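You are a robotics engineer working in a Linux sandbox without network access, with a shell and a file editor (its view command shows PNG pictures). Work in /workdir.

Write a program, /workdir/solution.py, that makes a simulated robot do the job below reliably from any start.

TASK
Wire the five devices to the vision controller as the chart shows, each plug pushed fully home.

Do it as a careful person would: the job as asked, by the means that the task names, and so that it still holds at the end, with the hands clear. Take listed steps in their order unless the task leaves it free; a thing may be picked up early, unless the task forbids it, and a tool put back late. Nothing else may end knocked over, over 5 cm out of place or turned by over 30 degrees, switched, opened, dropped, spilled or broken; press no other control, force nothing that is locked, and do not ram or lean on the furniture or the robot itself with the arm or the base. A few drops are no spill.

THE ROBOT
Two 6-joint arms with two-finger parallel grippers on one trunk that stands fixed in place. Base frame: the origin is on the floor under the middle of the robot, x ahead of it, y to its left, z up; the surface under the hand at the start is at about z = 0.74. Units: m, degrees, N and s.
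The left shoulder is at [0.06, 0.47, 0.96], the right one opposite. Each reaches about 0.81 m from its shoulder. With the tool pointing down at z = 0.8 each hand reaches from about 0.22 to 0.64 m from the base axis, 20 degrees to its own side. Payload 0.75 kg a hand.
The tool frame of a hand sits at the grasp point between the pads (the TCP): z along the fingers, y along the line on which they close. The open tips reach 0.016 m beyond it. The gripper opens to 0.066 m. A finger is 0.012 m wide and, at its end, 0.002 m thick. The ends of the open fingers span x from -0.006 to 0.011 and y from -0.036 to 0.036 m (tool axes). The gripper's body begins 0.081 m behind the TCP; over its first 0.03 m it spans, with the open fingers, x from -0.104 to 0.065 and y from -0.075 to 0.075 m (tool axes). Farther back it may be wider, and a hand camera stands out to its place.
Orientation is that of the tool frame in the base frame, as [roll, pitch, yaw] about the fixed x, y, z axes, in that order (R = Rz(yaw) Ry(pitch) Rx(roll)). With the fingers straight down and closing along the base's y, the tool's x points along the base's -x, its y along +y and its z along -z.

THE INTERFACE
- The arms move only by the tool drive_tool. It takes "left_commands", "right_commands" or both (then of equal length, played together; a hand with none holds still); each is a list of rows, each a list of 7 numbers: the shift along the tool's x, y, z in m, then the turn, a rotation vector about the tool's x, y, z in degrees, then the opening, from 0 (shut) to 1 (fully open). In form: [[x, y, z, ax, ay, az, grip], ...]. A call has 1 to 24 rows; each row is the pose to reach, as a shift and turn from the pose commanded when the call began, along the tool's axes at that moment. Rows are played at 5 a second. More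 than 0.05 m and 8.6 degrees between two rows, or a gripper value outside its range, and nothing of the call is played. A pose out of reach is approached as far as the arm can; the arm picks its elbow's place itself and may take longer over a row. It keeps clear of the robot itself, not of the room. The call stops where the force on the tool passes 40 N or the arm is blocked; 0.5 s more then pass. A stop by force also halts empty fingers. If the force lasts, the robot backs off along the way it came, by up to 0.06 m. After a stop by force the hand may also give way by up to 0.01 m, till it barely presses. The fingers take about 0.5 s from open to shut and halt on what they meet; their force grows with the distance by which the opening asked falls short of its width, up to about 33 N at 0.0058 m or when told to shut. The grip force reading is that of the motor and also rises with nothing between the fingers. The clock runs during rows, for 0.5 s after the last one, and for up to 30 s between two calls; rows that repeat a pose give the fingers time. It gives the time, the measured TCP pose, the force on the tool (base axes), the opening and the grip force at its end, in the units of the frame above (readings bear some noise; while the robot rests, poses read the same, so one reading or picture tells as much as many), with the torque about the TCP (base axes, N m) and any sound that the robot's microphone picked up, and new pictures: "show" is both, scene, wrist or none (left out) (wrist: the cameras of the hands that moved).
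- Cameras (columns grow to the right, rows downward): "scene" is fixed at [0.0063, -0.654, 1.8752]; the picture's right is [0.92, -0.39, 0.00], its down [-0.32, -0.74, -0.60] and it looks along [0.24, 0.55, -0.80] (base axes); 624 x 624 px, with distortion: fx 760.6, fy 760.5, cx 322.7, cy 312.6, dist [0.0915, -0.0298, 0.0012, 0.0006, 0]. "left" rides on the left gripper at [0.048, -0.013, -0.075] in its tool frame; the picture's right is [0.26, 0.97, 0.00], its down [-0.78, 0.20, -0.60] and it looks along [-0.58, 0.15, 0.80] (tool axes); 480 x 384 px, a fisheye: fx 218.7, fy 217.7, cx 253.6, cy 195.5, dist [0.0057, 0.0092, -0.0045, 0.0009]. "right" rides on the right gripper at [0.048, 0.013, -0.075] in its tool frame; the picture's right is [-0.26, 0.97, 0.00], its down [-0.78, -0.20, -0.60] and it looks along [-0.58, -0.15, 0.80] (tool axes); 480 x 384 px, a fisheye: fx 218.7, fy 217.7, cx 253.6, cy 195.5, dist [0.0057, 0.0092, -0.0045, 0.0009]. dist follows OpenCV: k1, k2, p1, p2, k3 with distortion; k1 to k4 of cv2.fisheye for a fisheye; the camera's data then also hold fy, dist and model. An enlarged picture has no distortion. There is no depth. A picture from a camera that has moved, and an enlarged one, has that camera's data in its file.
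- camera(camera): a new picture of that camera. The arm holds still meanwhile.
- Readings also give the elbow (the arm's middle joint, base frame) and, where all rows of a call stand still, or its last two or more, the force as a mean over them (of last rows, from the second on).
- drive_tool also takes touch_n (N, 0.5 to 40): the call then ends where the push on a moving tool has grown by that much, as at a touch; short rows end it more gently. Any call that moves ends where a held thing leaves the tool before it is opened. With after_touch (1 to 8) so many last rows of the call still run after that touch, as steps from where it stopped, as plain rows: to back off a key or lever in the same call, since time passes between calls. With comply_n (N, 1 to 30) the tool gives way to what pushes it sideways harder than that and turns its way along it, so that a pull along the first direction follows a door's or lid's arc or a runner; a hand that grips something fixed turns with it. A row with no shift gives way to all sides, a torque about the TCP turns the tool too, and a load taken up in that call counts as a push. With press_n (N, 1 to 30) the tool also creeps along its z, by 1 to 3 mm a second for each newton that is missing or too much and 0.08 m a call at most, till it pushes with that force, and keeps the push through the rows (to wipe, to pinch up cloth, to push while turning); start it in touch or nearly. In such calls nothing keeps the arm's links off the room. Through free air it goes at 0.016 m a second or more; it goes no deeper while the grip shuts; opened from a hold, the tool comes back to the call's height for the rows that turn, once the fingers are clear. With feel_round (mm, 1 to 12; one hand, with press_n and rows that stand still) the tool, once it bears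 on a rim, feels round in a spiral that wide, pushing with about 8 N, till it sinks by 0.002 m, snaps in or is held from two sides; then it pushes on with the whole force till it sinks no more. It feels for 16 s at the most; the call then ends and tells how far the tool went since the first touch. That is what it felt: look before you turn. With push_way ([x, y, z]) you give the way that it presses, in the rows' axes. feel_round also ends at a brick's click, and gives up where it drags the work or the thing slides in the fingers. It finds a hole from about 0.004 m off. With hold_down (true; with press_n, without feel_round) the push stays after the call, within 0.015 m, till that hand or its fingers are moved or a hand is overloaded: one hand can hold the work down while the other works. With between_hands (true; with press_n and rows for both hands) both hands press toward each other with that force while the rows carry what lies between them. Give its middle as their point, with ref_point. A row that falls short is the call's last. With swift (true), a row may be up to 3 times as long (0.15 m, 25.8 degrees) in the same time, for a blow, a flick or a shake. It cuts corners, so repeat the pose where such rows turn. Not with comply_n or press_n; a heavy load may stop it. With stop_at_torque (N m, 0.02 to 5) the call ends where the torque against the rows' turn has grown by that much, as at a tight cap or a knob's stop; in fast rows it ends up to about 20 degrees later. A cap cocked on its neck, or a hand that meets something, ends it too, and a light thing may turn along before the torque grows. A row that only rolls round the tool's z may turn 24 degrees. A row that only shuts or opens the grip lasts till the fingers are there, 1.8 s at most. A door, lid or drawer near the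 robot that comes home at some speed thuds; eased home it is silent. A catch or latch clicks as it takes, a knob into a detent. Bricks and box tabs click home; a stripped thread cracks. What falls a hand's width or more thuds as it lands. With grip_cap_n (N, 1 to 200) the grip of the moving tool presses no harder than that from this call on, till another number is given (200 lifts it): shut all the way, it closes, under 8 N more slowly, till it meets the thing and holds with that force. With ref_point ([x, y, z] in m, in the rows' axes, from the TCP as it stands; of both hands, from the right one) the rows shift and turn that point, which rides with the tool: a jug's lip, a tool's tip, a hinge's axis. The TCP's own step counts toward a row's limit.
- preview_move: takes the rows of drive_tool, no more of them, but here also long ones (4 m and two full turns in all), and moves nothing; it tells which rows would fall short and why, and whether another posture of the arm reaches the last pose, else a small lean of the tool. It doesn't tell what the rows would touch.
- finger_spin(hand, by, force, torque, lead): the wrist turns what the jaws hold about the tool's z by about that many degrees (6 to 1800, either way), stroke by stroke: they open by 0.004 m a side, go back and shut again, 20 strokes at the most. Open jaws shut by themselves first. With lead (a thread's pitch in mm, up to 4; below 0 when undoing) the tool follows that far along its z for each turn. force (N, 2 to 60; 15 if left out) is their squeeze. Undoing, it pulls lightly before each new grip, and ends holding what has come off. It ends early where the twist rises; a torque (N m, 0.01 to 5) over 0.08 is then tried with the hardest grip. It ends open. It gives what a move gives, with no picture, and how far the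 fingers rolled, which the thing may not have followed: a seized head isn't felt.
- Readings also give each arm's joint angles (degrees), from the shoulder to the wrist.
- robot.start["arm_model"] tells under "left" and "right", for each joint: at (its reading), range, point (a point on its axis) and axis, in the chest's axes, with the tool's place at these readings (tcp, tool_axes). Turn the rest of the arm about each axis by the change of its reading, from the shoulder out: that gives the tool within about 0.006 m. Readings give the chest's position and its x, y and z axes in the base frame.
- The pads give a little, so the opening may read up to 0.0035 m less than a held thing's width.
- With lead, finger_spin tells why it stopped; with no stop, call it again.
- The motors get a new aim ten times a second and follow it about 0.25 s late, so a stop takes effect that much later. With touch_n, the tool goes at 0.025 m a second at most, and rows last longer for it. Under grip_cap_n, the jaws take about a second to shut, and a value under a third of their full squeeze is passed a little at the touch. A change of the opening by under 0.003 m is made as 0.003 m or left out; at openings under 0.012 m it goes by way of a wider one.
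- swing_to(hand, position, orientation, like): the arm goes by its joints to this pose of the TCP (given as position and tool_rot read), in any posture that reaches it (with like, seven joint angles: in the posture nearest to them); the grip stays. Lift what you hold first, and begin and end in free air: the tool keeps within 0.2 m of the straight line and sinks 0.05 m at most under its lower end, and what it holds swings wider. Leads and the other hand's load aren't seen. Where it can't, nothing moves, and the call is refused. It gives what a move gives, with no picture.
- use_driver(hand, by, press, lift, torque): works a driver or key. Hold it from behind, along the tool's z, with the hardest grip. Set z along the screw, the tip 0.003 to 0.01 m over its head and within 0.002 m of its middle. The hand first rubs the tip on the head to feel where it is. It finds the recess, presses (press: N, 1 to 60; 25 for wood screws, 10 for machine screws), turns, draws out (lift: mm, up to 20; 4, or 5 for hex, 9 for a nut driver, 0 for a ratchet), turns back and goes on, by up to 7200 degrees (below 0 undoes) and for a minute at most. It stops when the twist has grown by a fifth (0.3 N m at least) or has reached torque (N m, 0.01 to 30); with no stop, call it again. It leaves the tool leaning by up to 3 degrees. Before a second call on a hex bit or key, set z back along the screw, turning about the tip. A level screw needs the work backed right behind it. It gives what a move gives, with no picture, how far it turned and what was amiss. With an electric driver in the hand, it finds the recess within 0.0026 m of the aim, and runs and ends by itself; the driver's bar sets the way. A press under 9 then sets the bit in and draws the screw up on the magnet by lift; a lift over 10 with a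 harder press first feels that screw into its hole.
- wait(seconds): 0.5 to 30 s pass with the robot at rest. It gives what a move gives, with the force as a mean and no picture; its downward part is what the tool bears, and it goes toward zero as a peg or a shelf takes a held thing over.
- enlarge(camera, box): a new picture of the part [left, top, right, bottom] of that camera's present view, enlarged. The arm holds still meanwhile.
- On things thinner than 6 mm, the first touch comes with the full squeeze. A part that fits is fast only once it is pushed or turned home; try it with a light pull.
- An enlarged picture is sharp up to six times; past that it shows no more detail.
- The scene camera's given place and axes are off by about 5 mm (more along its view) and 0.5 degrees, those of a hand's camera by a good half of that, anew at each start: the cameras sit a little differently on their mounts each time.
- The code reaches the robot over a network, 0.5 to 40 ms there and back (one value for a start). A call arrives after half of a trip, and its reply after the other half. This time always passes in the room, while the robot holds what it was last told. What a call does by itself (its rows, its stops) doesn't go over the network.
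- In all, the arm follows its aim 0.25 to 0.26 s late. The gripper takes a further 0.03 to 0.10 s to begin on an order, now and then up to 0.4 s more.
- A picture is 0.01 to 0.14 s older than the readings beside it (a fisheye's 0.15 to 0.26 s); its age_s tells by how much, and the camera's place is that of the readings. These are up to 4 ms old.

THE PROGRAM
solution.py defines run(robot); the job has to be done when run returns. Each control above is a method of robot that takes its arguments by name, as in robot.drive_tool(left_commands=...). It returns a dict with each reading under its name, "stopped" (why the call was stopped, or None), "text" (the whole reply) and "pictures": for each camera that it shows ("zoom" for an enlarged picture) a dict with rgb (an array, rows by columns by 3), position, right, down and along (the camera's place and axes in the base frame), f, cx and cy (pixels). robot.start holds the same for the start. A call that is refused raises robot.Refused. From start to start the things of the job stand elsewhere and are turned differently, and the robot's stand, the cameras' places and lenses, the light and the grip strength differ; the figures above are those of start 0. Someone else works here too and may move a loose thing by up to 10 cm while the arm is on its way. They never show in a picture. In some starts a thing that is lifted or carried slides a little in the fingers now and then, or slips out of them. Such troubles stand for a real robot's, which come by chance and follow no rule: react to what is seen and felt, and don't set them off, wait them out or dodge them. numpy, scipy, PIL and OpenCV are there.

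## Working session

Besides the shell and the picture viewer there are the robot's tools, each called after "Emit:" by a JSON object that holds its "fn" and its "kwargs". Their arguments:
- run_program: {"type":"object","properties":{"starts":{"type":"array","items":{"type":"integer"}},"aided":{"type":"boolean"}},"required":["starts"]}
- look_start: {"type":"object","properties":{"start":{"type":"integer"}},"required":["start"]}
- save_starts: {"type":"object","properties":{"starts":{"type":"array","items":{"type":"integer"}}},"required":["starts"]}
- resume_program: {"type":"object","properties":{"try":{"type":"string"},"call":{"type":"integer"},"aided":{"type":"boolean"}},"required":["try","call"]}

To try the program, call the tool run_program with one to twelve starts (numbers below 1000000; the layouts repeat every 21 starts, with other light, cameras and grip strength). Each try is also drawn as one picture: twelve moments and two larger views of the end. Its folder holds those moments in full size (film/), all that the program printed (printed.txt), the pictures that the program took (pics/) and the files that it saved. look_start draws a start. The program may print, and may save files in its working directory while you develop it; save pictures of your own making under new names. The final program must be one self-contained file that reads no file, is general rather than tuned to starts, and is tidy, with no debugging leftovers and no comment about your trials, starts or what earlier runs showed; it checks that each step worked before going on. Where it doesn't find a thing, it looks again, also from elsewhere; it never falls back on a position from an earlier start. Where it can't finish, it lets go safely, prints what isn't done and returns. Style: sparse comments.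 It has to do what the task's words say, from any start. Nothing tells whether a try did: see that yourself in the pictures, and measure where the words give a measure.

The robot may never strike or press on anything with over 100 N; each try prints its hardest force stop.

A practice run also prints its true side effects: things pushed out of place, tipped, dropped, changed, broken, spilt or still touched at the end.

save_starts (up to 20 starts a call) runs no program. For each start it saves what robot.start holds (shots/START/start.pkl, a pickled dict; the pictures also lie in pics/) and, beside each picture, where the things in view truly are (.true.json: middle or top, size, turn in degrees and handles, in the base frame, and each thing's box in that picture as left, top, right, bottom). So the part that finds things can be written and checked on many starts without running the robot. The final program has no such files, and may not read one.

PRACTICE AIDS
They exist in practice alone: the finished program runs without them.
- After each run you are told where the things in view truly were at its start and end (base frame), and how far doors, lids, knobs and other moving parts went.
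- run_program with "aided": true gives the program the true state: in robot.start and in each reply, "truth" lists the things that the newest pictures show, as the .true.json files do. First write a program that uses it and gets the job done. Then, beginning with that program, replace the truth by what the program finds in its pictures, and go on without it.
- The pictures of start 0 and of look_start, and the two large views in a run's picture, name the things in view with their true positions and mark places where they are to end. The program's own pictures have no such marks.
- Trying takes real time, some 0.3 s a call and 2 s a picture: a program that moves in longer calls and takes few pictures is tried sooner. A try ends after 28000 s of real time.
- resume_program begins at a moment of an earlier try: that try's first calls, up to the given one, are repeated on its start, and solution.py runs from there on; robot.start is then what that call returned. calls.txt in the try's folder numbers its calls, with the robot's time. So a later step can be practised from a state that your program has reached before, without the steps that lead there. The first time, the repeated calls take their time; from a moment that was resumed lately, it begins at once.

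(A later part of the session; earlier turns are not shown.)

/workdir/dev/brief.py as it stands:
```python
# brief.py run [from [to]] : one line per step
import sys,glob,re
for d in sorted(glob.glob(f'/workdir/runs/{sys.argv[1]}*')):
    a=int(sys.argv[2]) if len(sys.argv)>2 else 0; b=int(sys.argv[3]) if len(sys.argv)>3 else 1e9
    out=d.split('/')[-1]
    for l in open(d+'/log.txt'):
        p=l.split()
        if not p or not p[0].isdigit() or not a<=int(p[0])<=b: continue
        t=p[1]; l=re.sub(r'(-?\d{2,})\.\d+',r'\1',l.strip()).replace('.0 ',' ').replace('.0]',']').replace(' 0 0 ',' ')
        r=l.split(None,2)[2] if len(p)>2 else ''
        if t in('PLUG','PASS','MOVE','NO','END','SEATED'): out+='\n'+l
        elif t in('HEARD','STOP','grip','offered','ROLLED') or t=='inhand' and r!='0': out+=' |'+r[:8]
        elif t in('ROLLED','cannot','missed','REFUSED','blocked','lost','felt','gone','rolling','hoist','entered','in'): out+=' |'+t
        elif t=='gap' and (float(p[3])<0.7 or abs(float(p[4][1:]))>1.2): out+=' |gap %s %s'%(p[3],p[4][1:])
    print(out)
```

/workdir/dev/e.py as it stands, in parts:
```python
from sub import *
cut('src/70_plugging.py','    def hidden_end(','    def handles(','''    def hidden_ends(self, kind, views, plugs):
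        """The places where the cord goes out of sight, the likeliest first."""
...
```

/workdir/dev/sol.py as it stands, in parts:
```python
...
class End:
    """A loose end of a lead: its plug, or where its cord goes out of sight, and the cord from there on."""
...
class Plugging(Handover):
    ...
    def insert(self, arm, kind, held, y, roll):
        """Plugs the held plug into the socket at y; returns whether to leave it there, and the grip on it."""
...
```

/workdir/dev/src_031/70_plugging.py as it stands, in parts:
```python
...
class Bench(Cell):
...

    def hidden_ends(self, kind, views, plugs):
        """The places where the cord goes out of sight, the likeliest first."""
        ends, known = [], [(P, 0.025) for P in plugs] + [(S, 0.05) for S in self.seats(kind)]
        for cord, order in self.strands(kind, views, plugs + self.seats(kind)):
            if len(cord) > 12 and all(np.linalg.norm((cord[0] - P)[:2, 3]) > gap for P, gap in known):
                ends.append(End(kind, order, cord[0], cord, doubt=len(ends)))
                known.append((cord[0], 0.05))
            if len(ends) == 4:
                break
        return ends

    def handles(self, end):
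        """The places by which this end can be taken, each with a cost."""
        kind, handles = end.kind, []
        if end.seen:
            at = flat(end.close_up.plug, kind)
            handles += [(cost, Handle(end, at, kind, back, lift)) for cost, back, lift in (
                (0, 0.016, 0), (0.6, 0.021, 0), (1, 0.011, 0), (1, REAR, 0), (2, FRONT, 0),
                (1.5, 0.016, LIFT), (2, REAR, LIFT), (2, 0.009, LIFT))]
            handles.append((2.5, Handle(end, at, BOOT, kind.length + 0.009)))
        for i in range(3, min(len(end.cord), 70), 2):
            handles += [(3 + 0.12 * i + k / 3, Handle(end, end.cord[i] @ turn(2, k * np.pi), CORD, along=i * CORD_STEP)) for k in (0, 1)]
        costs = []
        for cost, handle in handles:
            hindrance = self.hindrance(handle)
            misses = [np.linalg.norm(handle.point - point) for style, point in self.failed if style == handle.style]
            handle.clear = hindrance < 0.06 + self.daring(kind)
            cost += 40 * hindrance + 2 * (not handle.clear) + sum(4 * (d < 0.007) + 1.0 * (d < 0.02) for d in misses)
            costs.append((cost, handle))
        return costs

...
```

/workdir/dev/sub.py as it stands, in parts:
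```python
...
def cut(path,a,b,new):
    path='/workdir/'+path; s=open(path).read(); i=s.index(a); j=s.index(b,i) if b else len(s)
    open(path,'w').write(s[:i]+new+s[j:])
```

```bash
cd /workdir; cat src/65_table.py; grep -n -A40 "^545\|CHECKPOINT 54" runs/031_start58/log.txt | cut -c1-220 | head -80; cat dev/t43.py dev/tv.py
```

```text
# ---------------------------------------------------------------- leads on the table

CORD_RADIUS, CORD_STEP = 2.3 * MM, 5 * MM
CORD_Z = TABLE + CORD_RADIUS
EDGE = 0.17


class View:
    """A hand camera's picture, placed in the room."""

    def __init__(self, arm, pic, rig):
        fix = arm.outlook if arm.parked else np.eye(4)
        self.pic, self.camera, self.rig = pic, fix @ arm.camera, rig
        self.eye, self.back = self.camera[:3, 3], inv(self.camera)
        rows, columns = pic.gray.shape
        ground = self.ground(np.stack(np.meshgrid(np.arange(0, columns, 4), np.arange(0, rows, 4)), -1))
        self.low, self.high = ground.min((0, 1))[:2], ground.max((0, 1))[:2]
        table = (place(inv(rig), ground)[..., 0] < -0.006) & (ground[..., 0] > EDGE) & (np.abs(ground[..., 1]) < 0.64)
        table = cv2.resize(table.astype(np.float32), (columns, rows))
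        self.open = np.ones((rows, columns), np.float32)
        self.paint(self.open, fix @ arm.pose, fingers(arm.width), 1)
        like = {colour: np.float32(likeness(pic.rgb, colour, arm.wood)) for colour in (*KINDS, 'pale blue', 'pale yellow')}
        like['blue'] = np.maximum(like['blue'], like.pop('pale blue') * table)
        # Blurred into the wood, the rim of a green lead looks yellow or white, that of a blue one white.
        off_green, off_blue = (1 - cv2.dilate(like[colour], np.ones((7, 7), np.uint8)) for colour in ('green', 'blue'))
        like['yellow'] = np.maximum(like['yellow'], like.pop('pale yellow') * table * off_green)
        like['white'] *= table * np.minimum(off_green, off_blue)
        self.colours = like

    def pixels(self, X):
        return self.pic.project(place(self.back, X))

    def ground(self, uv, z=TABLE):
        rays = self.pic.rays(uv) @ self.camera[:3, :3].T
        return self.eye + rays * ((z - self.eye[2]) / np.minimum(rays[..., 2:], -0.2))

    def read(self, image, X):
        uv = np.concatenate([self.pixels(rows).astype(np.float32) for rows in np.array_split(X, 1 + X.size // 60000)])
        return cv2.remap(image, uv[..., 0], uv[..., 1], cv2.INTER_LINEAR)

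    def paint(self, image, T, solids, margin):
        for solid in solids:
            if place(self.back @ T, solid)[:, 2].min() > 0.01:
                outline = np.int32(hull(self.pic, self.back @ T, solid)[1])
                cv2.fillConvexPoly(image, outline, 0)
                cv2.polylines(image, [outline], True, 0, 2 * margin + 1)

    def clutter(self, end):
        """How much each pixel looks like a lead, leaving out this plug and its own cord."""
        kind, colours = end.kind, dict(self.colours)
        own, white = colours[kind.colour].copy(), colours['white'].copy()
        per_mm = self.pic.f[0] * MM / np.linalg.norm(end.plug[:3, 3] - self.eye)
        margin = int(1 + 1.5 * per_mm)
        colours['white'], colours[kind.colour] = white, own
        self.paint(own, end.plug, [kind.body, kind.sleeve, kind.stub, kind.pin], margin)
        self.paint(white, end.plug, [kind.pin], margin)
        for F in end.cord:
            self.paint(own, F, [CORD.body], margin)
        size = 1 + int(1.5 * per_mm)
        return cv2.morphologyEx(np.max(list(colours.values()), 0), cv2.MORPH_OPEN, np.ones((size, size), np.uint8))

    def plugs(self, kind, seats, low=(EDGE, -0.7), high=(0.62, 0.7)):
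        """The plugs of this kind that lie on the table: (score, pose), best first."""
        low, high = np.maximum(low, self.low), np.minimum(high, self.high)
        if (high - low).min() < 0.02:
            return []
        z, found, image = TABLE + kind.height / 2, [], self.colours[kind.colour].copy()
        for S in seats:
            self.paint(image, S, [kind.body, kind.sleeve], 3)
        grid = table_grid(low, high, MM, z)
        colour = self.read(image, grid) * (grid @ self.rig[:3, 0] < self.rig[:3, 3] @ self.rig[:3, 0] + 0.005)
        depth = cv2.distanceTransform((colour > 0.5).astype(np.uint8), cv2.DIST_L2, 5) * MM
        for _ in range(5):
            j, i = np.unravel_index(depth.argmax(), depth.shape)
            if depth[j, i] < 4.6 * MM:
                break
            cv2.circle(depth, (int(i), int(j)), 19, 0, -1)
            near = table_grid(grid[j, i] - 0.056, grid[j, i] + 0.0565, MM, z)
            lies = best_lie(self.read(image, near), near, kind, self.eye)
            top = max(score for score, _ in lies)
            lies = [(score + self.tail(kind, P), P) for score, P in lies if score > top - 0.15]
            score, P = max(lies, key=lambda lie: lie[0])
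            if score > 0.5:
                found.append((score, P))
        return distinct(found, kind)

    def tail(self, kind, P):
        """A small bonus for a cord that leaves the plug's rear."""
        fan = table_grid((-0.026, -0.008), (-0.011, 0.0085), 0.002, -0.002) - [kind.length, 0, 0]
        return 0.15 * (self.read(self.colours[kind.colour], place(P, fan)).max(0).mean() - 1)


def look_up(views, images, X, unseen=0.0):
    """Values at these points from the first of the views that shows each."""
    values = np.full(X.shape[:-1], unseen, np.float32)
    for view, image in list(zip(views, images))[::-1]:
        values = np.where(view.read(view.open, X) > 0.9, view.read(image, X), values)
    return values


def distinct(found, kind):
    found = sorted(found, key=lambda f: -f[0])
    return [f for i, f in enumerate(found) if all(apart(f[1], g[1], kind) > 0.014 for g in found[:i])]


def trace(views, colour, start, angle, length=0.9, beneath=0.0):
    """Frames along a cord from a point and a heading on, for so far beneath other leads; their x points back."""
    turns, ahead = np.arange(-36, 37, 4) * DEG, np.arange(3, 38, 2) * MM
    own, others = [view.colours[colour] for view in views], [np.max(list(view.colours.values()), 0) for view in views]
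    points, shown = [np.r_[start[:2], CORD_Z]], 1
    for _ in range(int(length / CORD_STEP)):
        ways = np.c_[np.cos(angle + turns), np.sin(angle + turns), 0 * turns]
        X = points[-1] + ways[:, None] * ahead[:, None]
        seen = look_up(views, own, X)
        score = np.maximum(seen[:, :10].mean(1), 0.6 * seen[:, 9:].mean(1) - 0.5 * turns ** 2)
        hidden = score.max() < 0.25 and (len(points) - shown) * CORD_STEP < beneath
        if hidden:
            score = 0.4 * look_up(views, others, X)[:, :10].mean(1) + score
        score = np.convolve(score, [0.25, 0.5, 0.25], 'same') - 0.25 * turns ** 2
        if score.max() < 0.22:
            break
        weights = np.maximum(score - score.max() + 0.08, 0) * (np.abs(turns - turns[score.argmax()]) < 17 * DEG)
        angle += weights @ turns / weights.sum()
        points.append(points[-1] + CORD_STEP * np.array([np.cos(angle), np.sin(angle), 0]))
        shown = shown if hidden else len(points)
    ways = [points[max(i - 2, 0)] - points[min(i + 2, shown - 1)] for i in range(shown)]
    return [frame(None, p) @ turn(2, np.arctan2(w[1], w[0])) for p, w in zip(points[1:], ways[1:])]


def backward(cord):
    return [F @ turn(2, np.pi) for F in cord[::-1]]


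class End:
    """A loose end of a lead: its plug, or where its cord goes out of sight, and the cord from there on."""

    def __init__(self, kind, views, plug, cord=None, doubt=0.0):
        self.kind, self.views, self.plug, self.seen, self.doubt = kind, views, plug, cord is None, doubt
        if self.seen:
            cord = trace(views, kind.colour, place(plug, [-kind.length - 0.004, 0, 0]), heading(plug) + np.pi, 0.3, 0.1)
        self.cord, self.hangs = cord, not self.seen and plug[0, 3] < EDGE + 0.05
        self.images = [view.clutter(self) for view in views]
        self.roll, self.closer = 0.0 if kind.round else roll_of(plug), None

    @property
    def close_up(self):
        """The end as it showed from just above, if it has been seen so."""
        return self.closer or self

    def clutter(self, X, unseen=0.0):
        return look_up(self.views, self.images, X, unseen).mean()

    def share(self, F, span, half, z):
        """The clutter at height z in a strip along the x of the level frame F."""
        return self.clutter(place(F, table_grid((span[0], -half), (span[1], half + 1e-4), half / 8, z - F[2, 3])))

    def line_of_sight(self, X):
        """The way from X to the camera that saw it, per metre of height."""
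        eye = max(self.views, key=lambda view: view.read(view.open, X[None, None]).item() > 0.9).eye
        return (eye - X) / (eye - X)[2]

    def shows_at(self, S):
        """Whether the plug that seems to lie on the table may as well be in this socket."""
        view, middle = self.views[0], self.kind.middle
        X = view.ground(view.pixels(place(S, middle)), self.plug[2, 3])
        return self.seen and np.linalg.norm(X - place(self.plug, middle)) < 0.025

    def behind(self, length):
        """The point of the cord that far behind the plug."""
        last = self.cord[:int(length / CORD_STEP)][-1] if self.cord else self.plug
        return place(last, [min(0, len(self.cord) * CORD_STEP - length), 0, 0])

    def endangers(self, other, X):
        """From 0 to 1, how likely taking this plug to X is to push the other one over the table's edge."""
        if not (self.seen and other.seen and other.plug[0, 3] < self.plug[0, 3]):
            return 0.0
        pushes = ramp((X[1] - self.plug[1, 3]) * np.sign(other.plug[1, 0]), 0.0, 0.08)
        return ramp(other.plug[0, 3], 0.255, 0.23) * max(pushes, ramp(other.plug[0, 0], -0.4, -0.7))

    def offside(self, other, X):
        """How far the other end lies to the right of this one's cord, were its plug at X."""
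        bend = (self.behind(0.22) + other.behind(0.22)) / 2
        return np.cross(other.plug[:3, 3] - bend, unit(X - bend))[2]
489:545 ends green
490:545 errands
491:545 NO PLAN
492:545 CHECKPOINT green
493-557 ends green
494-557 errands
495-557 NO PLAN
496-557 CHECKPOINT green
497-569 ends green
498-569 errands
499-569 NO PLAN
500-569 CHECKPOINT green
501-581 ends green
502-581 errands
503-581 NO PLAN
504-581 CHECKPOINT green
505-593 ends green
506-593 errands
507-593 NO PLAN
508-593 CHECKPOINT green
509-605 ends green
510-605 errands
511-605 NO PLAN
512-605 CHECKPOINT green
513-617 ends green
514-617 errands
515-617 NO PLAN
516-617 CHECKPOINT green
517-629 ends green
518-629 errands
519-629 NO PLAN
520-629 CHECKPOINT green
521-641 ends green
522-641 errands
523-641 NO PLAN
524-641 CHECKPOINT green
525-653 ends green
526-653 errands
527-653 NO PLAN
528-658 high 6 0.99 [-1.5 0.2 -0.1 -0.5 0.3 -3.1]
529-660 high 6 0.992 [-1.5 0.2 -0.1 -0.1 0.5 -2.8]
530-662 high 6 0.918 [-1.3 0.2 -0.2 -0.5 -0.4 -3.2]
531-664 high 6 0.98 [-0.5 0.3 -0.0 0.4 -0.1 -3.1]
532-666 high 13 0.806 [-0.4 0.2 -0.0 0.4 0.5 -3.9]
from replay import *
import sol
run,n=sys.argv[1],int(sys.argv[2]); ck=ckbefore(run,n)
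job=setup(run,ck); old=sol.trace
def trace(views,colour,start,angle,*a):
    r=old(views,colour,start,angle,*a); print('trace',start*1000,angle/DEG,len(r)); return r
sol.trace=trace
ends=job.loose_ends(KINDS[sys.argv[3]])
# montage of table maps: tv.py run ncols call...
import sys,glob,cv2,numpy as np,os
d=sorted(glob.glob(f'/workdir/runs/{sys.argv[1]}*'))[0]; n=int(sys.argv[2]); F=[]
A=sorted(glob.glob(d+'/t0*.jpg')+glob.glob(d+'/t1*.jpg'))
for p in sys.argv[3:]:
    a,b=map(int,p.split('-')) if '-' in p else (int(p),int(p))
    F+=[f for f in A if a<=int(os.path.basename(f)[1:5])<=b]
ims=[]
for f in F[:24]:
    im=cv2.imread(f); cv2.putText(im,os.path.basename(f)[1:-4],(4,400),0,1,(0,0,0),5); cv2.putText(im,os.path.basename(f)[1:-4],(4,400),0,1,(255,255,255),2); ims.append(im)
while len(ims)%n: ims.append(0*ims[0])
im=np.vstack([np.hstack(ims[i:i+n]) for i in range(0,len(ims),n)]); s=min(1,1800/im.shape[1])
cv2.imwrite('/workdir/view/b.png',cv2.resize(im,None,fx=s,fy=s,interpolation=cv2.INTER_AREA))
```

```bash
cd /workdir; python3 dev/tv.py 031_start58 2 500-560; ls runs/031_start58 | head -30; ls runs/031_start58/pics | awk -F_ '$1>=500 && $1<=560' | tr '\n' ' '; cat dev/t60.py
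```

```text
calls.txt
ck0041.pkl
ck0054.pkl
ck0089.pkl
ck0106.pkl
ck0177.pkl
ck0211.pkl
ck0228.pkl
ck0245.pkl
ck0253.pkl
ck0262.pkl
ck0278.pkl
ck0309.pkl
ck0360.pkl
ck0392.pkl
ck0400.pkl
ck0434.pkl
ck0454.pkl
ck0472.pkl
ck0500.pkl
ck0536.pkl
ck0545.pkl
ck0557.pkl
ck0569.pkl
ck0581.pkl
ck0593.pkl
ck0605.pkl
ck0617.pkl
ck0629.pkl
ck0641.pkl
505_zoom.json 505_zoom.png 506_zoom.json 506_zoom.png 508_zoom.json 508_zoom.png 510_zoom.json 510_zoom.png 515_zoom.json 515_zoom.png 524_zoom.json 524_zoom.png 525_zoom.json 525_zoom.png 527_zoom.json 527_zoom.png 529_zoom.json 529_zoom.png 534_zoom.json 534_zoom.png 536_zoom.json 536_zoom.png 538_zoom.json 538_zoom.png 548_zoom.json 548_zoom.png 552_zoom.json 552_zoom.png 553_zoom.json 553_zoom.png 557_zoom.json 557_zoom.png 558_zoom.json 558_zoom.png from util import *
import sol
ims=[]
for a in sys.argv[1:]:
    r,s,n=a.split(':'); run=r+'_start'+s; pic=picture(run,int(n)); im=cv2.resize(pic.rgb,(400,400))[::-1,::-1].copy()
    cv2.putText(im,s+':'+n,(4,390),0,1,(0,0,0),5); cv2.putText(im,s+':'+n,(4,390),0,1,(255,255,255),2); ims.append(im)
montage(ims,5,rot=False,w=1800)
```

View /workdir/view/b.png

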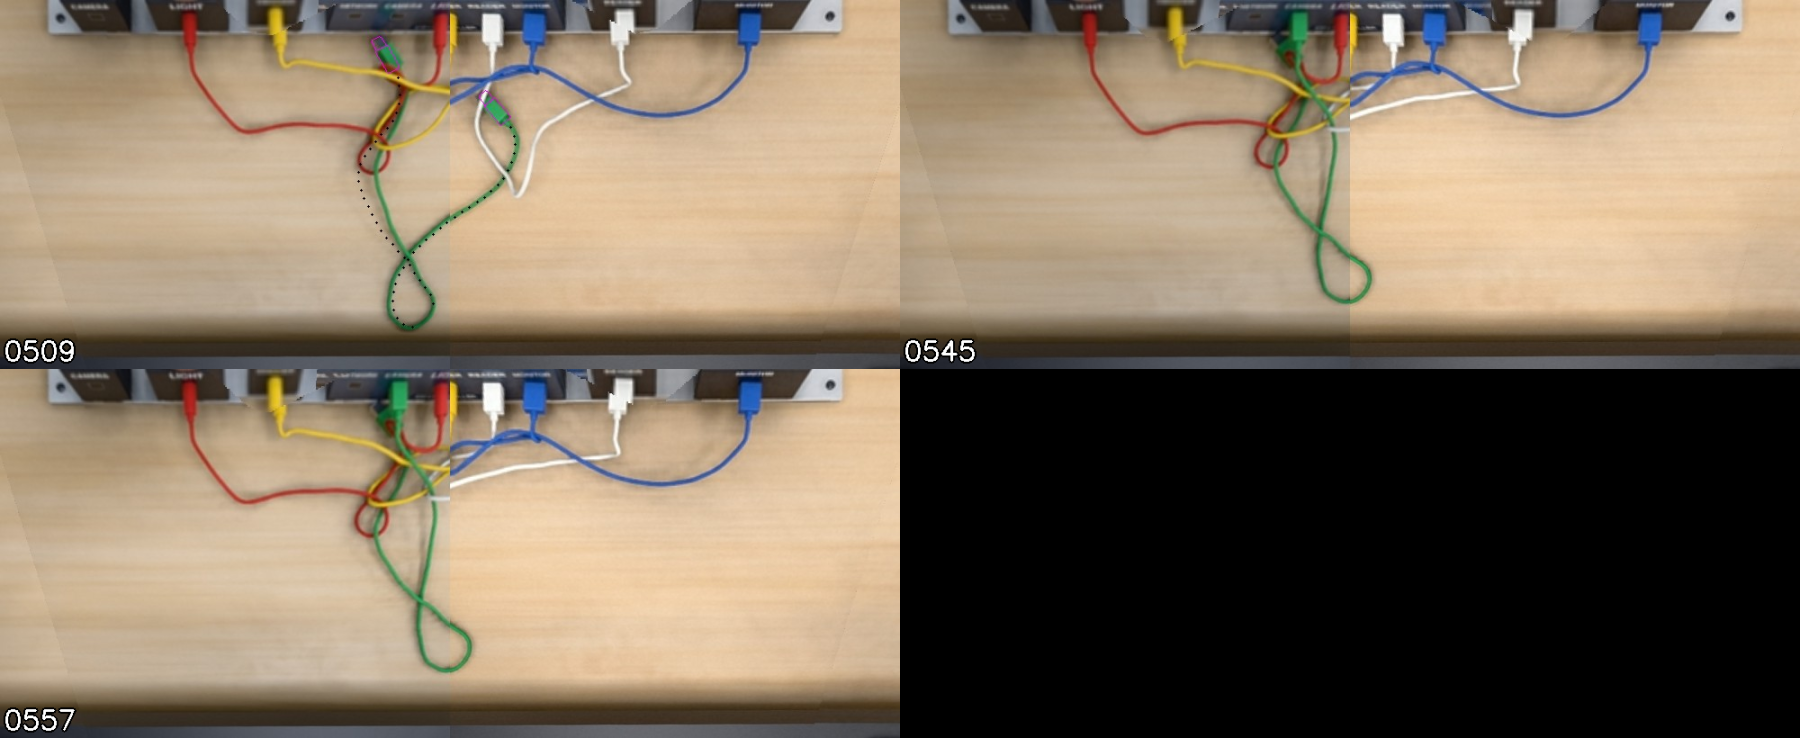

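```bash
cd /workdir; cp -r src dev/src_031b 2>/dev/null; python3 - <<'E'
import sys; sys.path.insert(0,'dev')
from sub import *
cut('src/70_plugging.py','    def hidden_ends(','    def handles(','''    def hidden_ends(self, kind, views, plugs):
        """The places where the cord goes out of sight, the likeliest first: the unlikeliest are those at a seated plug."""
        def clear_of(poses, cord, gap):
            return all(np.linalg.norm((cord[0] - P)[:2, 3]) > gap for P in poses)

        ends, seats = [], self.seats(kind)
        strands = [(cord, order) for cord, order in self.strands(kind, views, plugs + seats) if len(cord) > 12]
        for cord, order in sorted(strands, key=lambda strand: not clear_of(seats, strand[0], 0.05)):
            if len(ends) < 4 and clear_of(plugs, cord, 0.025) and clear_of([end.plug for end in ends], cord, 0.05):
                ends.append(End(kind, order, cord[0], cord, doubt=len(ends) + 2 * (not clear_of(seats, cord, 0.05))))
        return ends

''')
E
sed -n '/def hidden_ends/,/def handles/p' src/70_plugging.py; python3 build.py dev/full.py; cd dev; cat t22.py; python3 t43.py 031_start58 545 green; python3 t22.py 031 58:545
```

```text
    def hidden_ends(self, kind, views, plugs):
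        """The places where the cord goes out of sight, the likeliest first: the unlikeliest are those at a seated plug."""
        def clear_of(poses, cord, gap):
            return all(np.linalg.norm((cord[0] - P)[:2, 3]) > gap for P in poses)

        ends, seats = [], self.seats(kind)
        strands = [(cord, order) for cord, order in self.strands(kind, views, plugs + seats) if len(cord) > 12]
        for cord, order in sorted(strands, key=lambda strand: not clear_of(seats, strand[0], 0.05)):
            if len(ends) < 4 and clear_of(plugs, cord, 0.025) and clear_of([end.plug for end in ends], cord, 0.05):
                ends.append(End(kind, order, cord[0], cord, doubt=len(ends) + 2 * (not clear_of(seats, cord, 0.05))))
        return ends

    def handles(self, end):
from replay import *
import sol,re
def stop(*a,**k): raise Stop
for a in sys.argv[2:]:
    s,n=a.split(':'); run=sys.argv[1]+'_start'+s; ck=ckbefore(run,int(n))
    col=[l.split()[2] for l in open(rundir(run)+'/log.txt') if l.startswith('%d CHECKPOINT'%ck)][0]
    job=setup(run,ck); job.pick=stop; t=time.time(); L=[]
    sol.log=lambda *a:L.append(' '.join(map(fmt,a)))
    try: job.step(KINDS[col])
    except Stop: pass
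    print(a,'%.0fs'%(time.time()-t),' || '.join(re.sub(r'(-?\d{2,})\.\d+',r'\1',l) for l in L if l.split()[0] in('PLUG','MOVE','NO','errands')))
trace [505.38  57.71 742.3 ] 180.17313622647671 135
trace [505.35  68.57 742.3 ] 180.17313622647671 135
trace [505.42  46.86 742.3 ] 180.17313622647671 135
trace [484.77  57.65 742.3 ] 180.17313622647671 133
trace [484.74  68.5  742.3 ] 180.17313622647671 0
trace [484.8  46.8 742.3] 180.17313622647671 132
trace [300.   32.  742.3] 0.0 51
trace [300.   32.  742.3] 59.99999999999999 54
trace [300.   32.  742.3] 119.99999999999999 0
trace [300.   32.  742.3] 180.0 93
trace [300.   32.  742.3] 239.99999999999997 90
trace [300.   32.  742.3] 300.0 91
trace [300.   32.  742.3] -4.955147882864921 51
trace [500.   76.  742.3] 0.0 10
trace [500.   76.  742.3] 59.99999999999999 1
trace [500.   76.  742.3] 119.99999999999999 0
trace [500.   76.  742.3] 180.0 135
trace [500.   76.  742.3] 239.99999999999997 4
trace [500.   76.  742.3] 300.0 11
trace [500.   76.  742.3] 34.80181862176597 11
trace [ 180.  -600.   742.3] 0.0 0
trace [ 180.  -600.   742.3] 59.99999999999999 0
trace [ 180.  -600.   742.3] 119.99999999999999 0
trace [ 180.  -600.   742.3] 180.0 0
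trace [ 180.  -600.   742.3] 239.99999999999997 0
trace [ 180.  -600.   742.3] 300.0 0
trace [ 180.  -600.   742.3] 0.0 0
trace [ 180.  -600.   742.3] 59.99999999999999 0
trace [ 180.  -600.   742.3] 119.99999999999999 0
trace [ 180.  -600.   742.3] 180.0 0
trace [ 180.  -600.   742.3] 239.99999999999997 0
trace [ 180.  -600.   742.3] 300.0 0
ends green (False, '[537.0 54.2 -17.8]', 135)
58:545 3s errands (0.375, 10) 20r || MOVE green left 0.375 [426 58 -27] tow 0.115 [10 0.0] to [300 90 -8.6]
```

```bash
cd /workdir; python3 dev/brief.py 031_start122 | cut -c1-150
```

```text
031_start122
43 PLUG white right -0.195 [364 0.6 -80] (0.016, 0) [15 10 -0 0] |17 |felt |snap
81 MOVE white right -0.066 [478 -92 -93] tow 0.085 [0 0] to [330 -105 -37] |2.6
98 MOVE white right -0.066 [376 -142 -11] cord 0.025 [10 0] to [375 -166 -46] |2.6
116 PLUG white right -0.066 [430 -215 -30] (0.016, 0) [30 0 -0 0] |-89
123 PLUG white right -0.066 [429 -214 -28] (0.023, 0) [30 0 -0 -89] |11 |90 |0.765 0. |0.872 0. |11 [-2.9 |0.439 0. |0.651 0. |16 [-0.2 |missed |misse
224 MOVE white right -0.066 [445 -190 -10] (0.011, 0) [20 0] to [405 -300 -59] |38
231 MOVE white right -0.066 [438 -193 -14] (0.011, 0) [20 0] to [398 -296 -63] |20 |37
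247 PLUG white right -0.066 [386 -252 -50] (0.016, 0) [30 0 -0 0] |-66
254 PLUG white right -0.066 [379 -246 -80] (0.023, 0.004) [30 0 -0 -66] |11 |90 |0.819 0. |0.739 0. |11 [-3 4 |0.4 0.90 |0.786 0. |16 [0.9  |missed |s
323 MOVE red right 0.022 [463 -129 120] (0.009, 0.004) [10 0] to [315 60 151] |11 |right st
343 PLUG red right 0.022 [462 -124 120] (0.016, 0) [30 -30 15 0] |blocked
359 MOVE red right 0.022 [461 -125 116] (0.016, 0.004) [10 0] to [344 74 123] |11
382 PLUG red right 0.022 [348 74 130] (0.016, 0) [30 0 15 0] |11 |missed |snap
432 MOVE red right 0.28 [444 -121 60] (0.039, 0.0) [10 0] to [330 90 76] |5.8
452 MOVE red right 0.28 [390 -189 128] tow 0.225 [10 0] to [285 -210 60] |2.6
473 MOVE red right 0.28 [394 -71 60] (0.009, 0.004) [10 0] to [345 75 84] |gone
487 MOVE red right 0.28 [403 -67 56] cord 0.025 [10 0] to [348 56 2.4] |2.6
508 PLUG red left 0.28 [427 88 60] (0.016, 0) [20 0] |11 |snap
536 PLUG blue right -0.33 [230 -34 170] (0.016, 0.004) [20 0 -0 0] |20 |right st |missed
572 PLUG blue right -0.33 [288 11 130] (0.016, 0) [20 0 -0 0] |-44
579 PLUG blue right -0.33 [289 8.2 125] (0.023, 0.004) [20 0 -0 -44] |0 |thud
597 PLUG blue right -0.11 [369 -188 -130] (0.016, 0) [20 -10 -0 0] |20 |felt |missed |felt |missed
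656 PLUG blue right -0.33 [424 -216 -90] (0.016, 0) [20 0 -0 0] |20 |snap |gap 0.985 -1.3
704 MOVE blue right -0.11 [461 -126 91] tow 0.065 [10 0] to [270 15 127] |blocked
720 MOVE blue right -0.11 [460 -85 -92] tow 0.105 [10 10] to [315 -480 61] |blocked
736 MOVE blue right -0.11 [462 -136 -88] cord 0.055 [0 0] to [428 -315 -89] |blocked
752 MOVE blue right -0.11 [454 -225 -110] (0.011, 0) [0 0] to [420 -405 -111] |gone
766 MOVE blue right -0.11 [471 -243 -40] (0.037, 0.0) [10 0] to [405 -300 -65] |gone
780 MOVE blue right -0.11 [483 -87 56] tow 0.055 [10 -10] to [420 -345 78] |0
802 MOVE blue right -0.11 [448 -181 137] tow 0.035 [10 0] to [420 -435 87] |blocked
818 MOVE blue right -0.11 [472 -91 57] tow 0.055 [10 0] to [420 -315 78] |2.6
838 PLUG blue right -0.11 [489 -203 -50] (0.016, 0) [30 0 -0 0] |gone
849 MOVE blue right -0.11 [472 -220 -70] (0.037, 0.0) [10 10] to [420 -405 -76] |gone
863 MOVE blue right -0.11 [481 -240 -80] (0.016, 0) [0 10] to [420 -420 -93] |gone
877 MOVE blue right -0.11 [464 -293 -130] (0.016, 0) [-20 0] to [420 -480 -124] |gone
889 PLUG yellow right -0.022 [285 -70 170] (0.021, 0) [30 0 -0 0] |11 |snap
923 MOVE yellow right 0.188 [248 -68 150] (0.016, 0.004) [10 0] to [330 90 87]
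936 MOVE yellow right 0.188 [250 -64 150] (0.039, 0.0) [10 0] to [330 90 88] |6.1
952 MOVE yellow right 0.188 [330 56 110] (0.016, 0) [30 0] to [330 90 87] |11
968 MOVE yellow right 0.188 [343 46 110] (0.016, 0) [30 0] to [345 105 84] |11
984 MOVE yellow right 0.188 [347 57 110] (0.016, 0) [30 0] to [345 90 88] |11
1000 MOVE yellow right 0.188 [350 66 110] (0.016, 0) [30 0] to [345 105 88] |11
1016 MOVE yellow right 0.188 [356 69 110] (0.016, 0) [30 0] to [360 105 86] |11
1032 MOVE yellow right 0.188 [366 78 110] (0.016, 0) [30 0] to [360 120 89] |11
1048 PLUG yellow left 0.188 [371 82 110] (0.021, 0) [25 -10 0 0] |11 |snap
1079 MOVE green right 0.375 [224 -82 130] (0.016, 0.004) [20 0] to [300 90 80] |13
1095 PLUG green left 0.375 [217 -63 180] (0.016, 0) [20 0] |13 |entered |gap 0.95 -4.6 |snap
1148 PLUG green left 0.066 [255 142 180] (0.016, 0) [30 0] |13 |snap
1179 PLUG blue right -0.11 [482 -153 10] (0.016, 0) [25 0 -0 0] |gone
1186 PLUG blue right -0.11 [482 -152 10] (0.016, 0.004) [25 0 -0 0] |gone
1197 PLUG blue right -0.11 [483 -174 -10] (0.016, 0) [30 0 -0 0] |gone
1211 PLUG blue right -0.11 [485 -169 0] (0.016, 0.004) [30 0 -0 0] |gone
1225 PLUG blue right -0.11 [454 -195 -100] (0.021, 0) [25 10 -0 0] |gone
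1239 MOVE blue right -0.11 [485 -161 29] cord 0.015 [20 0] to [393 -131 14] |blocked
1255 MOVE blue right -0.11 [479 -138 94] tow 0.015 [0 0] to [330 -360 58] |2.9 |pop, pop |pop |gap 0 -0.0 |gap 0 -0.0 |gap 0 -0.0 |gap 0 -0.0 |gap 0.9
1360 MOVE red right 0.28 [455 -132 60] (0.016, 0) [20 0] to [360 90 85] |11
1383 PLUG red right 0.022 [360 64 100] (0.016, 0) [30 0 15 0] |11 |felt |missed |snap
1431 NO PLAN
1433 NO PLAN
1435 NO PLAN
1437 NO PLAN
1439 NO PLAN
1441 NO PLAN
1443 NO PLAN
1445 NO PLAN
1447 PLUG blue right -0.11 [420 -204 -100] (0.016, 0) [30 0 -0 0] |20 |snap |felt
1479 PLUG blue right -0.33 [364 -94 -160] (0.016, 0) [20 0 -0 0] |gone
1488 PLUG blue right -0.33 [364 -94 -160] (0.016, 0.004) [20 0 -0 0] |gone
1497 PLUG blue right -0.33 [364 -94 -160] (0.016, 0) [20 0 -0 0] |gone
1510 MOVE blue right -0.33 [412 -58 111] cord 0.025 [10 0] to [381 -212 98] |blocked
1526 MOVE blue right -0.33 [445 -109 -50] (0.011, 0) [20 0] to [405 -270 -62] |63
1540 MOVE blue left -0.33 [403 17 -94] tow 0.105 [10 0] to [285 105 -53] |blocked
1556 MOVE blue right -0.33 [427 -115 -50] (0.009, 0.004) [10 0] to [387 -271 -62] |gone
1570 PLUG blue right -0.33 [413 -73 30] (0.021, 0) [20 0 -0 0] |gone
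1584 PLUG blue right -0.33 [392 -111 -100] (0.016, 0) [20 0 -0 0] |gone
1598 MOVE blue right -0.33 [400 8.5 85] tow 0.065 [10 0] to [420 -225 92] |2.9
1618 PLUG blue right -0.33 [368 -96 150] (0.016, 0) [20 0 -0 0] |blocked
1626 MOVE blue right -0.33 [420 -182 61] tow 0.075 [10 0] to [420 -375 100] |gone |blocked
1643 MOVE blue right -0.33 [365 -98 161] (0.009, 0.004) [10 0] to [283 -137 -165] |20
1660 PLUG blue right -0.33 [351 -138 -160] (0.016, 0) [20 0 -0 0] |20 |pop, pop |gap 0 -0.0 |gap 0 -0.0 |gap 0 0.0 |gap 0 -0.0 |gap 0.176 -2.0 |gap 0.
1730 PLUG white right -0.066 [433 -221 -20] (0.016, 0) [30 0 -0 0] |-52
1737 PLUG white right -0.066 [432 -218 -10] (0.023, 0.004) [30 0 -0 -52] |11 |90 |0.849 0. |0.839 0. |11 [-1.9 |0.352 0. |0.652 0. |16 [-2.6 |missed |
1811 PLUG blue right -0.33 [471 -198 -60] (0.016, 0) [20 0 -0 0] |44
1818 PLUG blue right -0.11 [471 -198 -53] (0.023, 0.004) [30 0 -0 44] |11 |90 |pop |0.842 0. |0.916 0. |11 [-2 2 |0.304 0. |0.776 0. |20 [-0.9 |snap |
1912 MOVE white right -0.195 [387 -134 170] (0.003, 0) [20 0] to [300 -135 168] |16
1930 PLUG white right -0.195 [345 -135 150] (0.016, 0) [25 0 -0 0] |-47
1939 PLUG white right -0.195 [342 -139 152] (0.023, 0) [25 0 -0 -47] |19 |-46 |0.578 0. |0.827 0. |11 [-1 2 |0.454 0. |0.723 0. |16 [-2.6 |snap |felt
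2004 MOVE blue right -0.33 [366 -64 130] (0.003, 0) [20 0] to [300 -135 152] |54
2018 MOVE blue right -0.33 [362 -70 140] (0.009, 0.004) [10 0] to [300 -142 171] |11 |90
2038 PLUG blue right -0.33 [354 -143 180] (0.016, 0) [20 0 -0 0] |-89
2047 PLUG blue right -0.33 [350 -144 175] (0.023, 0.004) [20 0 -0 -89] |11 |90 |0.803 0. |0.906 0. |11 [-3.4 |0.399 0. |0.979 0. |19 [-0.7 |snap
2107 MOVE red right 0.28 [470 -112 51] tow 0.215 [30 0] to [375 -210 67] |blocked
2116 MOVE red left 0.28 [512 128 50] (0.023, 0) [20 -20] to [420 210 71] |11
2133 PLUG red left 0.28 [396 154 110] (0.016, 0) [25 0] |11 |snap |gap 0.804 -1.4
2231 SEATED 10 {'green': 0, 'red': 0, 'yellow': 0, 'white': 0, 'blue': 0}
2233 END real 8.12e+03 cpu 520
```

View /workdir/view/t.jpg

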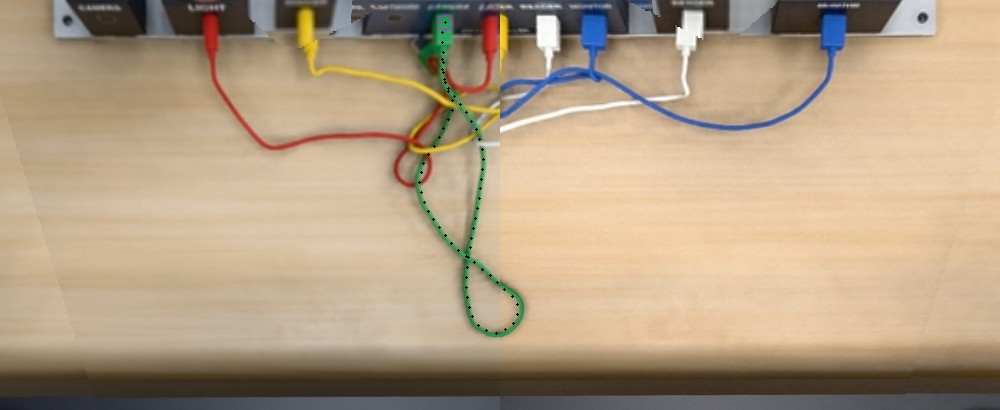

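```bash
cd /workdir; awk '$1>=1425 && $1<=1447' runs/031_start122/log.txt | cut -c1-200; cat dev/resume.txt | tail -3; cat dev/res.py; cat build.py
```

```text
1426 gap 20 0.803 [0.2 -0.2 0.1 0.2 -0.4 2.0]
1426 CHECKPOINT red
1431 ends red 0.65 (True, '[522.0 69.5 -90.0]', 27)
1431 errands (0.28, 0.0)
1431 NO PLAN
1431 CHECKPOINT red
1433 ends red 0.66 (True, '[522.0 69.5 -90.0]', 27)
1433 errands (0.28, 0.0)
1433 NO PLAN
1433 CHECKPOINT red
1435 ends red 0.65 (True, '[522.0 69.5 -90.0]', 27)
1435 errands (0.28, 0.0)
1435 NO PLAN
1435 CHECKPOINT red
1437 ends red 0.65 (True, '[522.0 69.5 -90.0]', 27)
1437 errands (0.28, 0.0)
1437 NO PLAN
1437 CHECKPOINT red
1439 ends red 0.66 (True, '[522.0 69.5 -90.0]', 27)
1439 errands (0.28, 0.0)
1439 NO PLAN
1439 CHECKPOINT red
1441 ends red 0.68 (True, '[522.0 69.5 -90.0]', 27)
1441 errands (0.28, 0.0)
1441 NO PLAN
1441 CHECKPOINT red
1443 ends red 0.67 (True, '[522.0 69.6 -90.0]', 27)
1443 errands (0.28, 0.0)
1443 NO PLAN
1443 CHECKPOINT red
1445 ends red 0.65 (True, '[522.0 69.5 -90.0]', 27)
1445 errands (0.28, 0.0)
1445 NO PLAN
1445 CHECKPOINT blue
1447 ends blue 0.83 0.77 (True, '[359.0 -160.2 -120.0]', 13) (True, '[420.6 -204.9 -100.0]', 49)
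1447 errands (-0.33, 0.0) (-0.11, 0.0) 2.3p 2.9p 1.8p 6.3p 5.3p
1447 PLUG blue right -0.11 [420.6 -204.9 -100.0] (0.016, 0) [30.0 0.0 -0.0 0.0]
021_start7 225
026_start11 384
025_start7 331


def run(robot):
    import glob
    t=time.time(); now=robot.start['time']; found=None
    for line in open('/workdir/dev/resume.txt'):
        d,n=line.split(); d='/workdir/runs/'+d
        for l in open(d+'/calls.txt'):
            p=l.split()
            if p and p[0]==n and abs(float(p[1])-now)<0.16: found=d,int(n)
    robot=record(robot); job=restore(robot,'%s/ck%04d.pkl'%found)
    job.phantoms=getattr(job,'phantoms',[]); job.close_ups=[]; job.failed=[]; job.steps=dict.fromkeys(job.steps,0)
    try:
        kind=next(KINDS[c] for c in ORDER if job.free_sockets(KINDS[c]))
        for _ in range(7):
            if job.free_sockets(kind):
                checkpoint(job,kind.colour); job.steps[kind.colour]+=1; job.step(kind)
        log('SEATED',len(job.seated)); show_table(job, job.overlook(0.17), [])
    finally:
        robot.save(); log('END real',time.time()-t,'cpu',time.process_time())
import glob,sys,re
parts=sorted(glob.glob('/workdir/src/[0-9]*.py'))
s=''.join(open(p).read() for p in parts)
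hook=open('/workdir/dev/hook.py').read()
open('/workdir/dev/sol.py','w').write(s+hook)
if len(sys.argv)>1:
    if sys.argv[1]=='final':
        s=''.join(l for l in s.splitlines(True) if not l.rstrip().endswith('#D'))
    else:
        s+=hook+open(sys.argv[1]).read()
    open('/workdir/solution.py','w').write(s)
```

```bash
cd /workdir; python3 dev/tv.py 031_start122 2 1360 1431 1447 2107 2116
```

```text
(no output)
```

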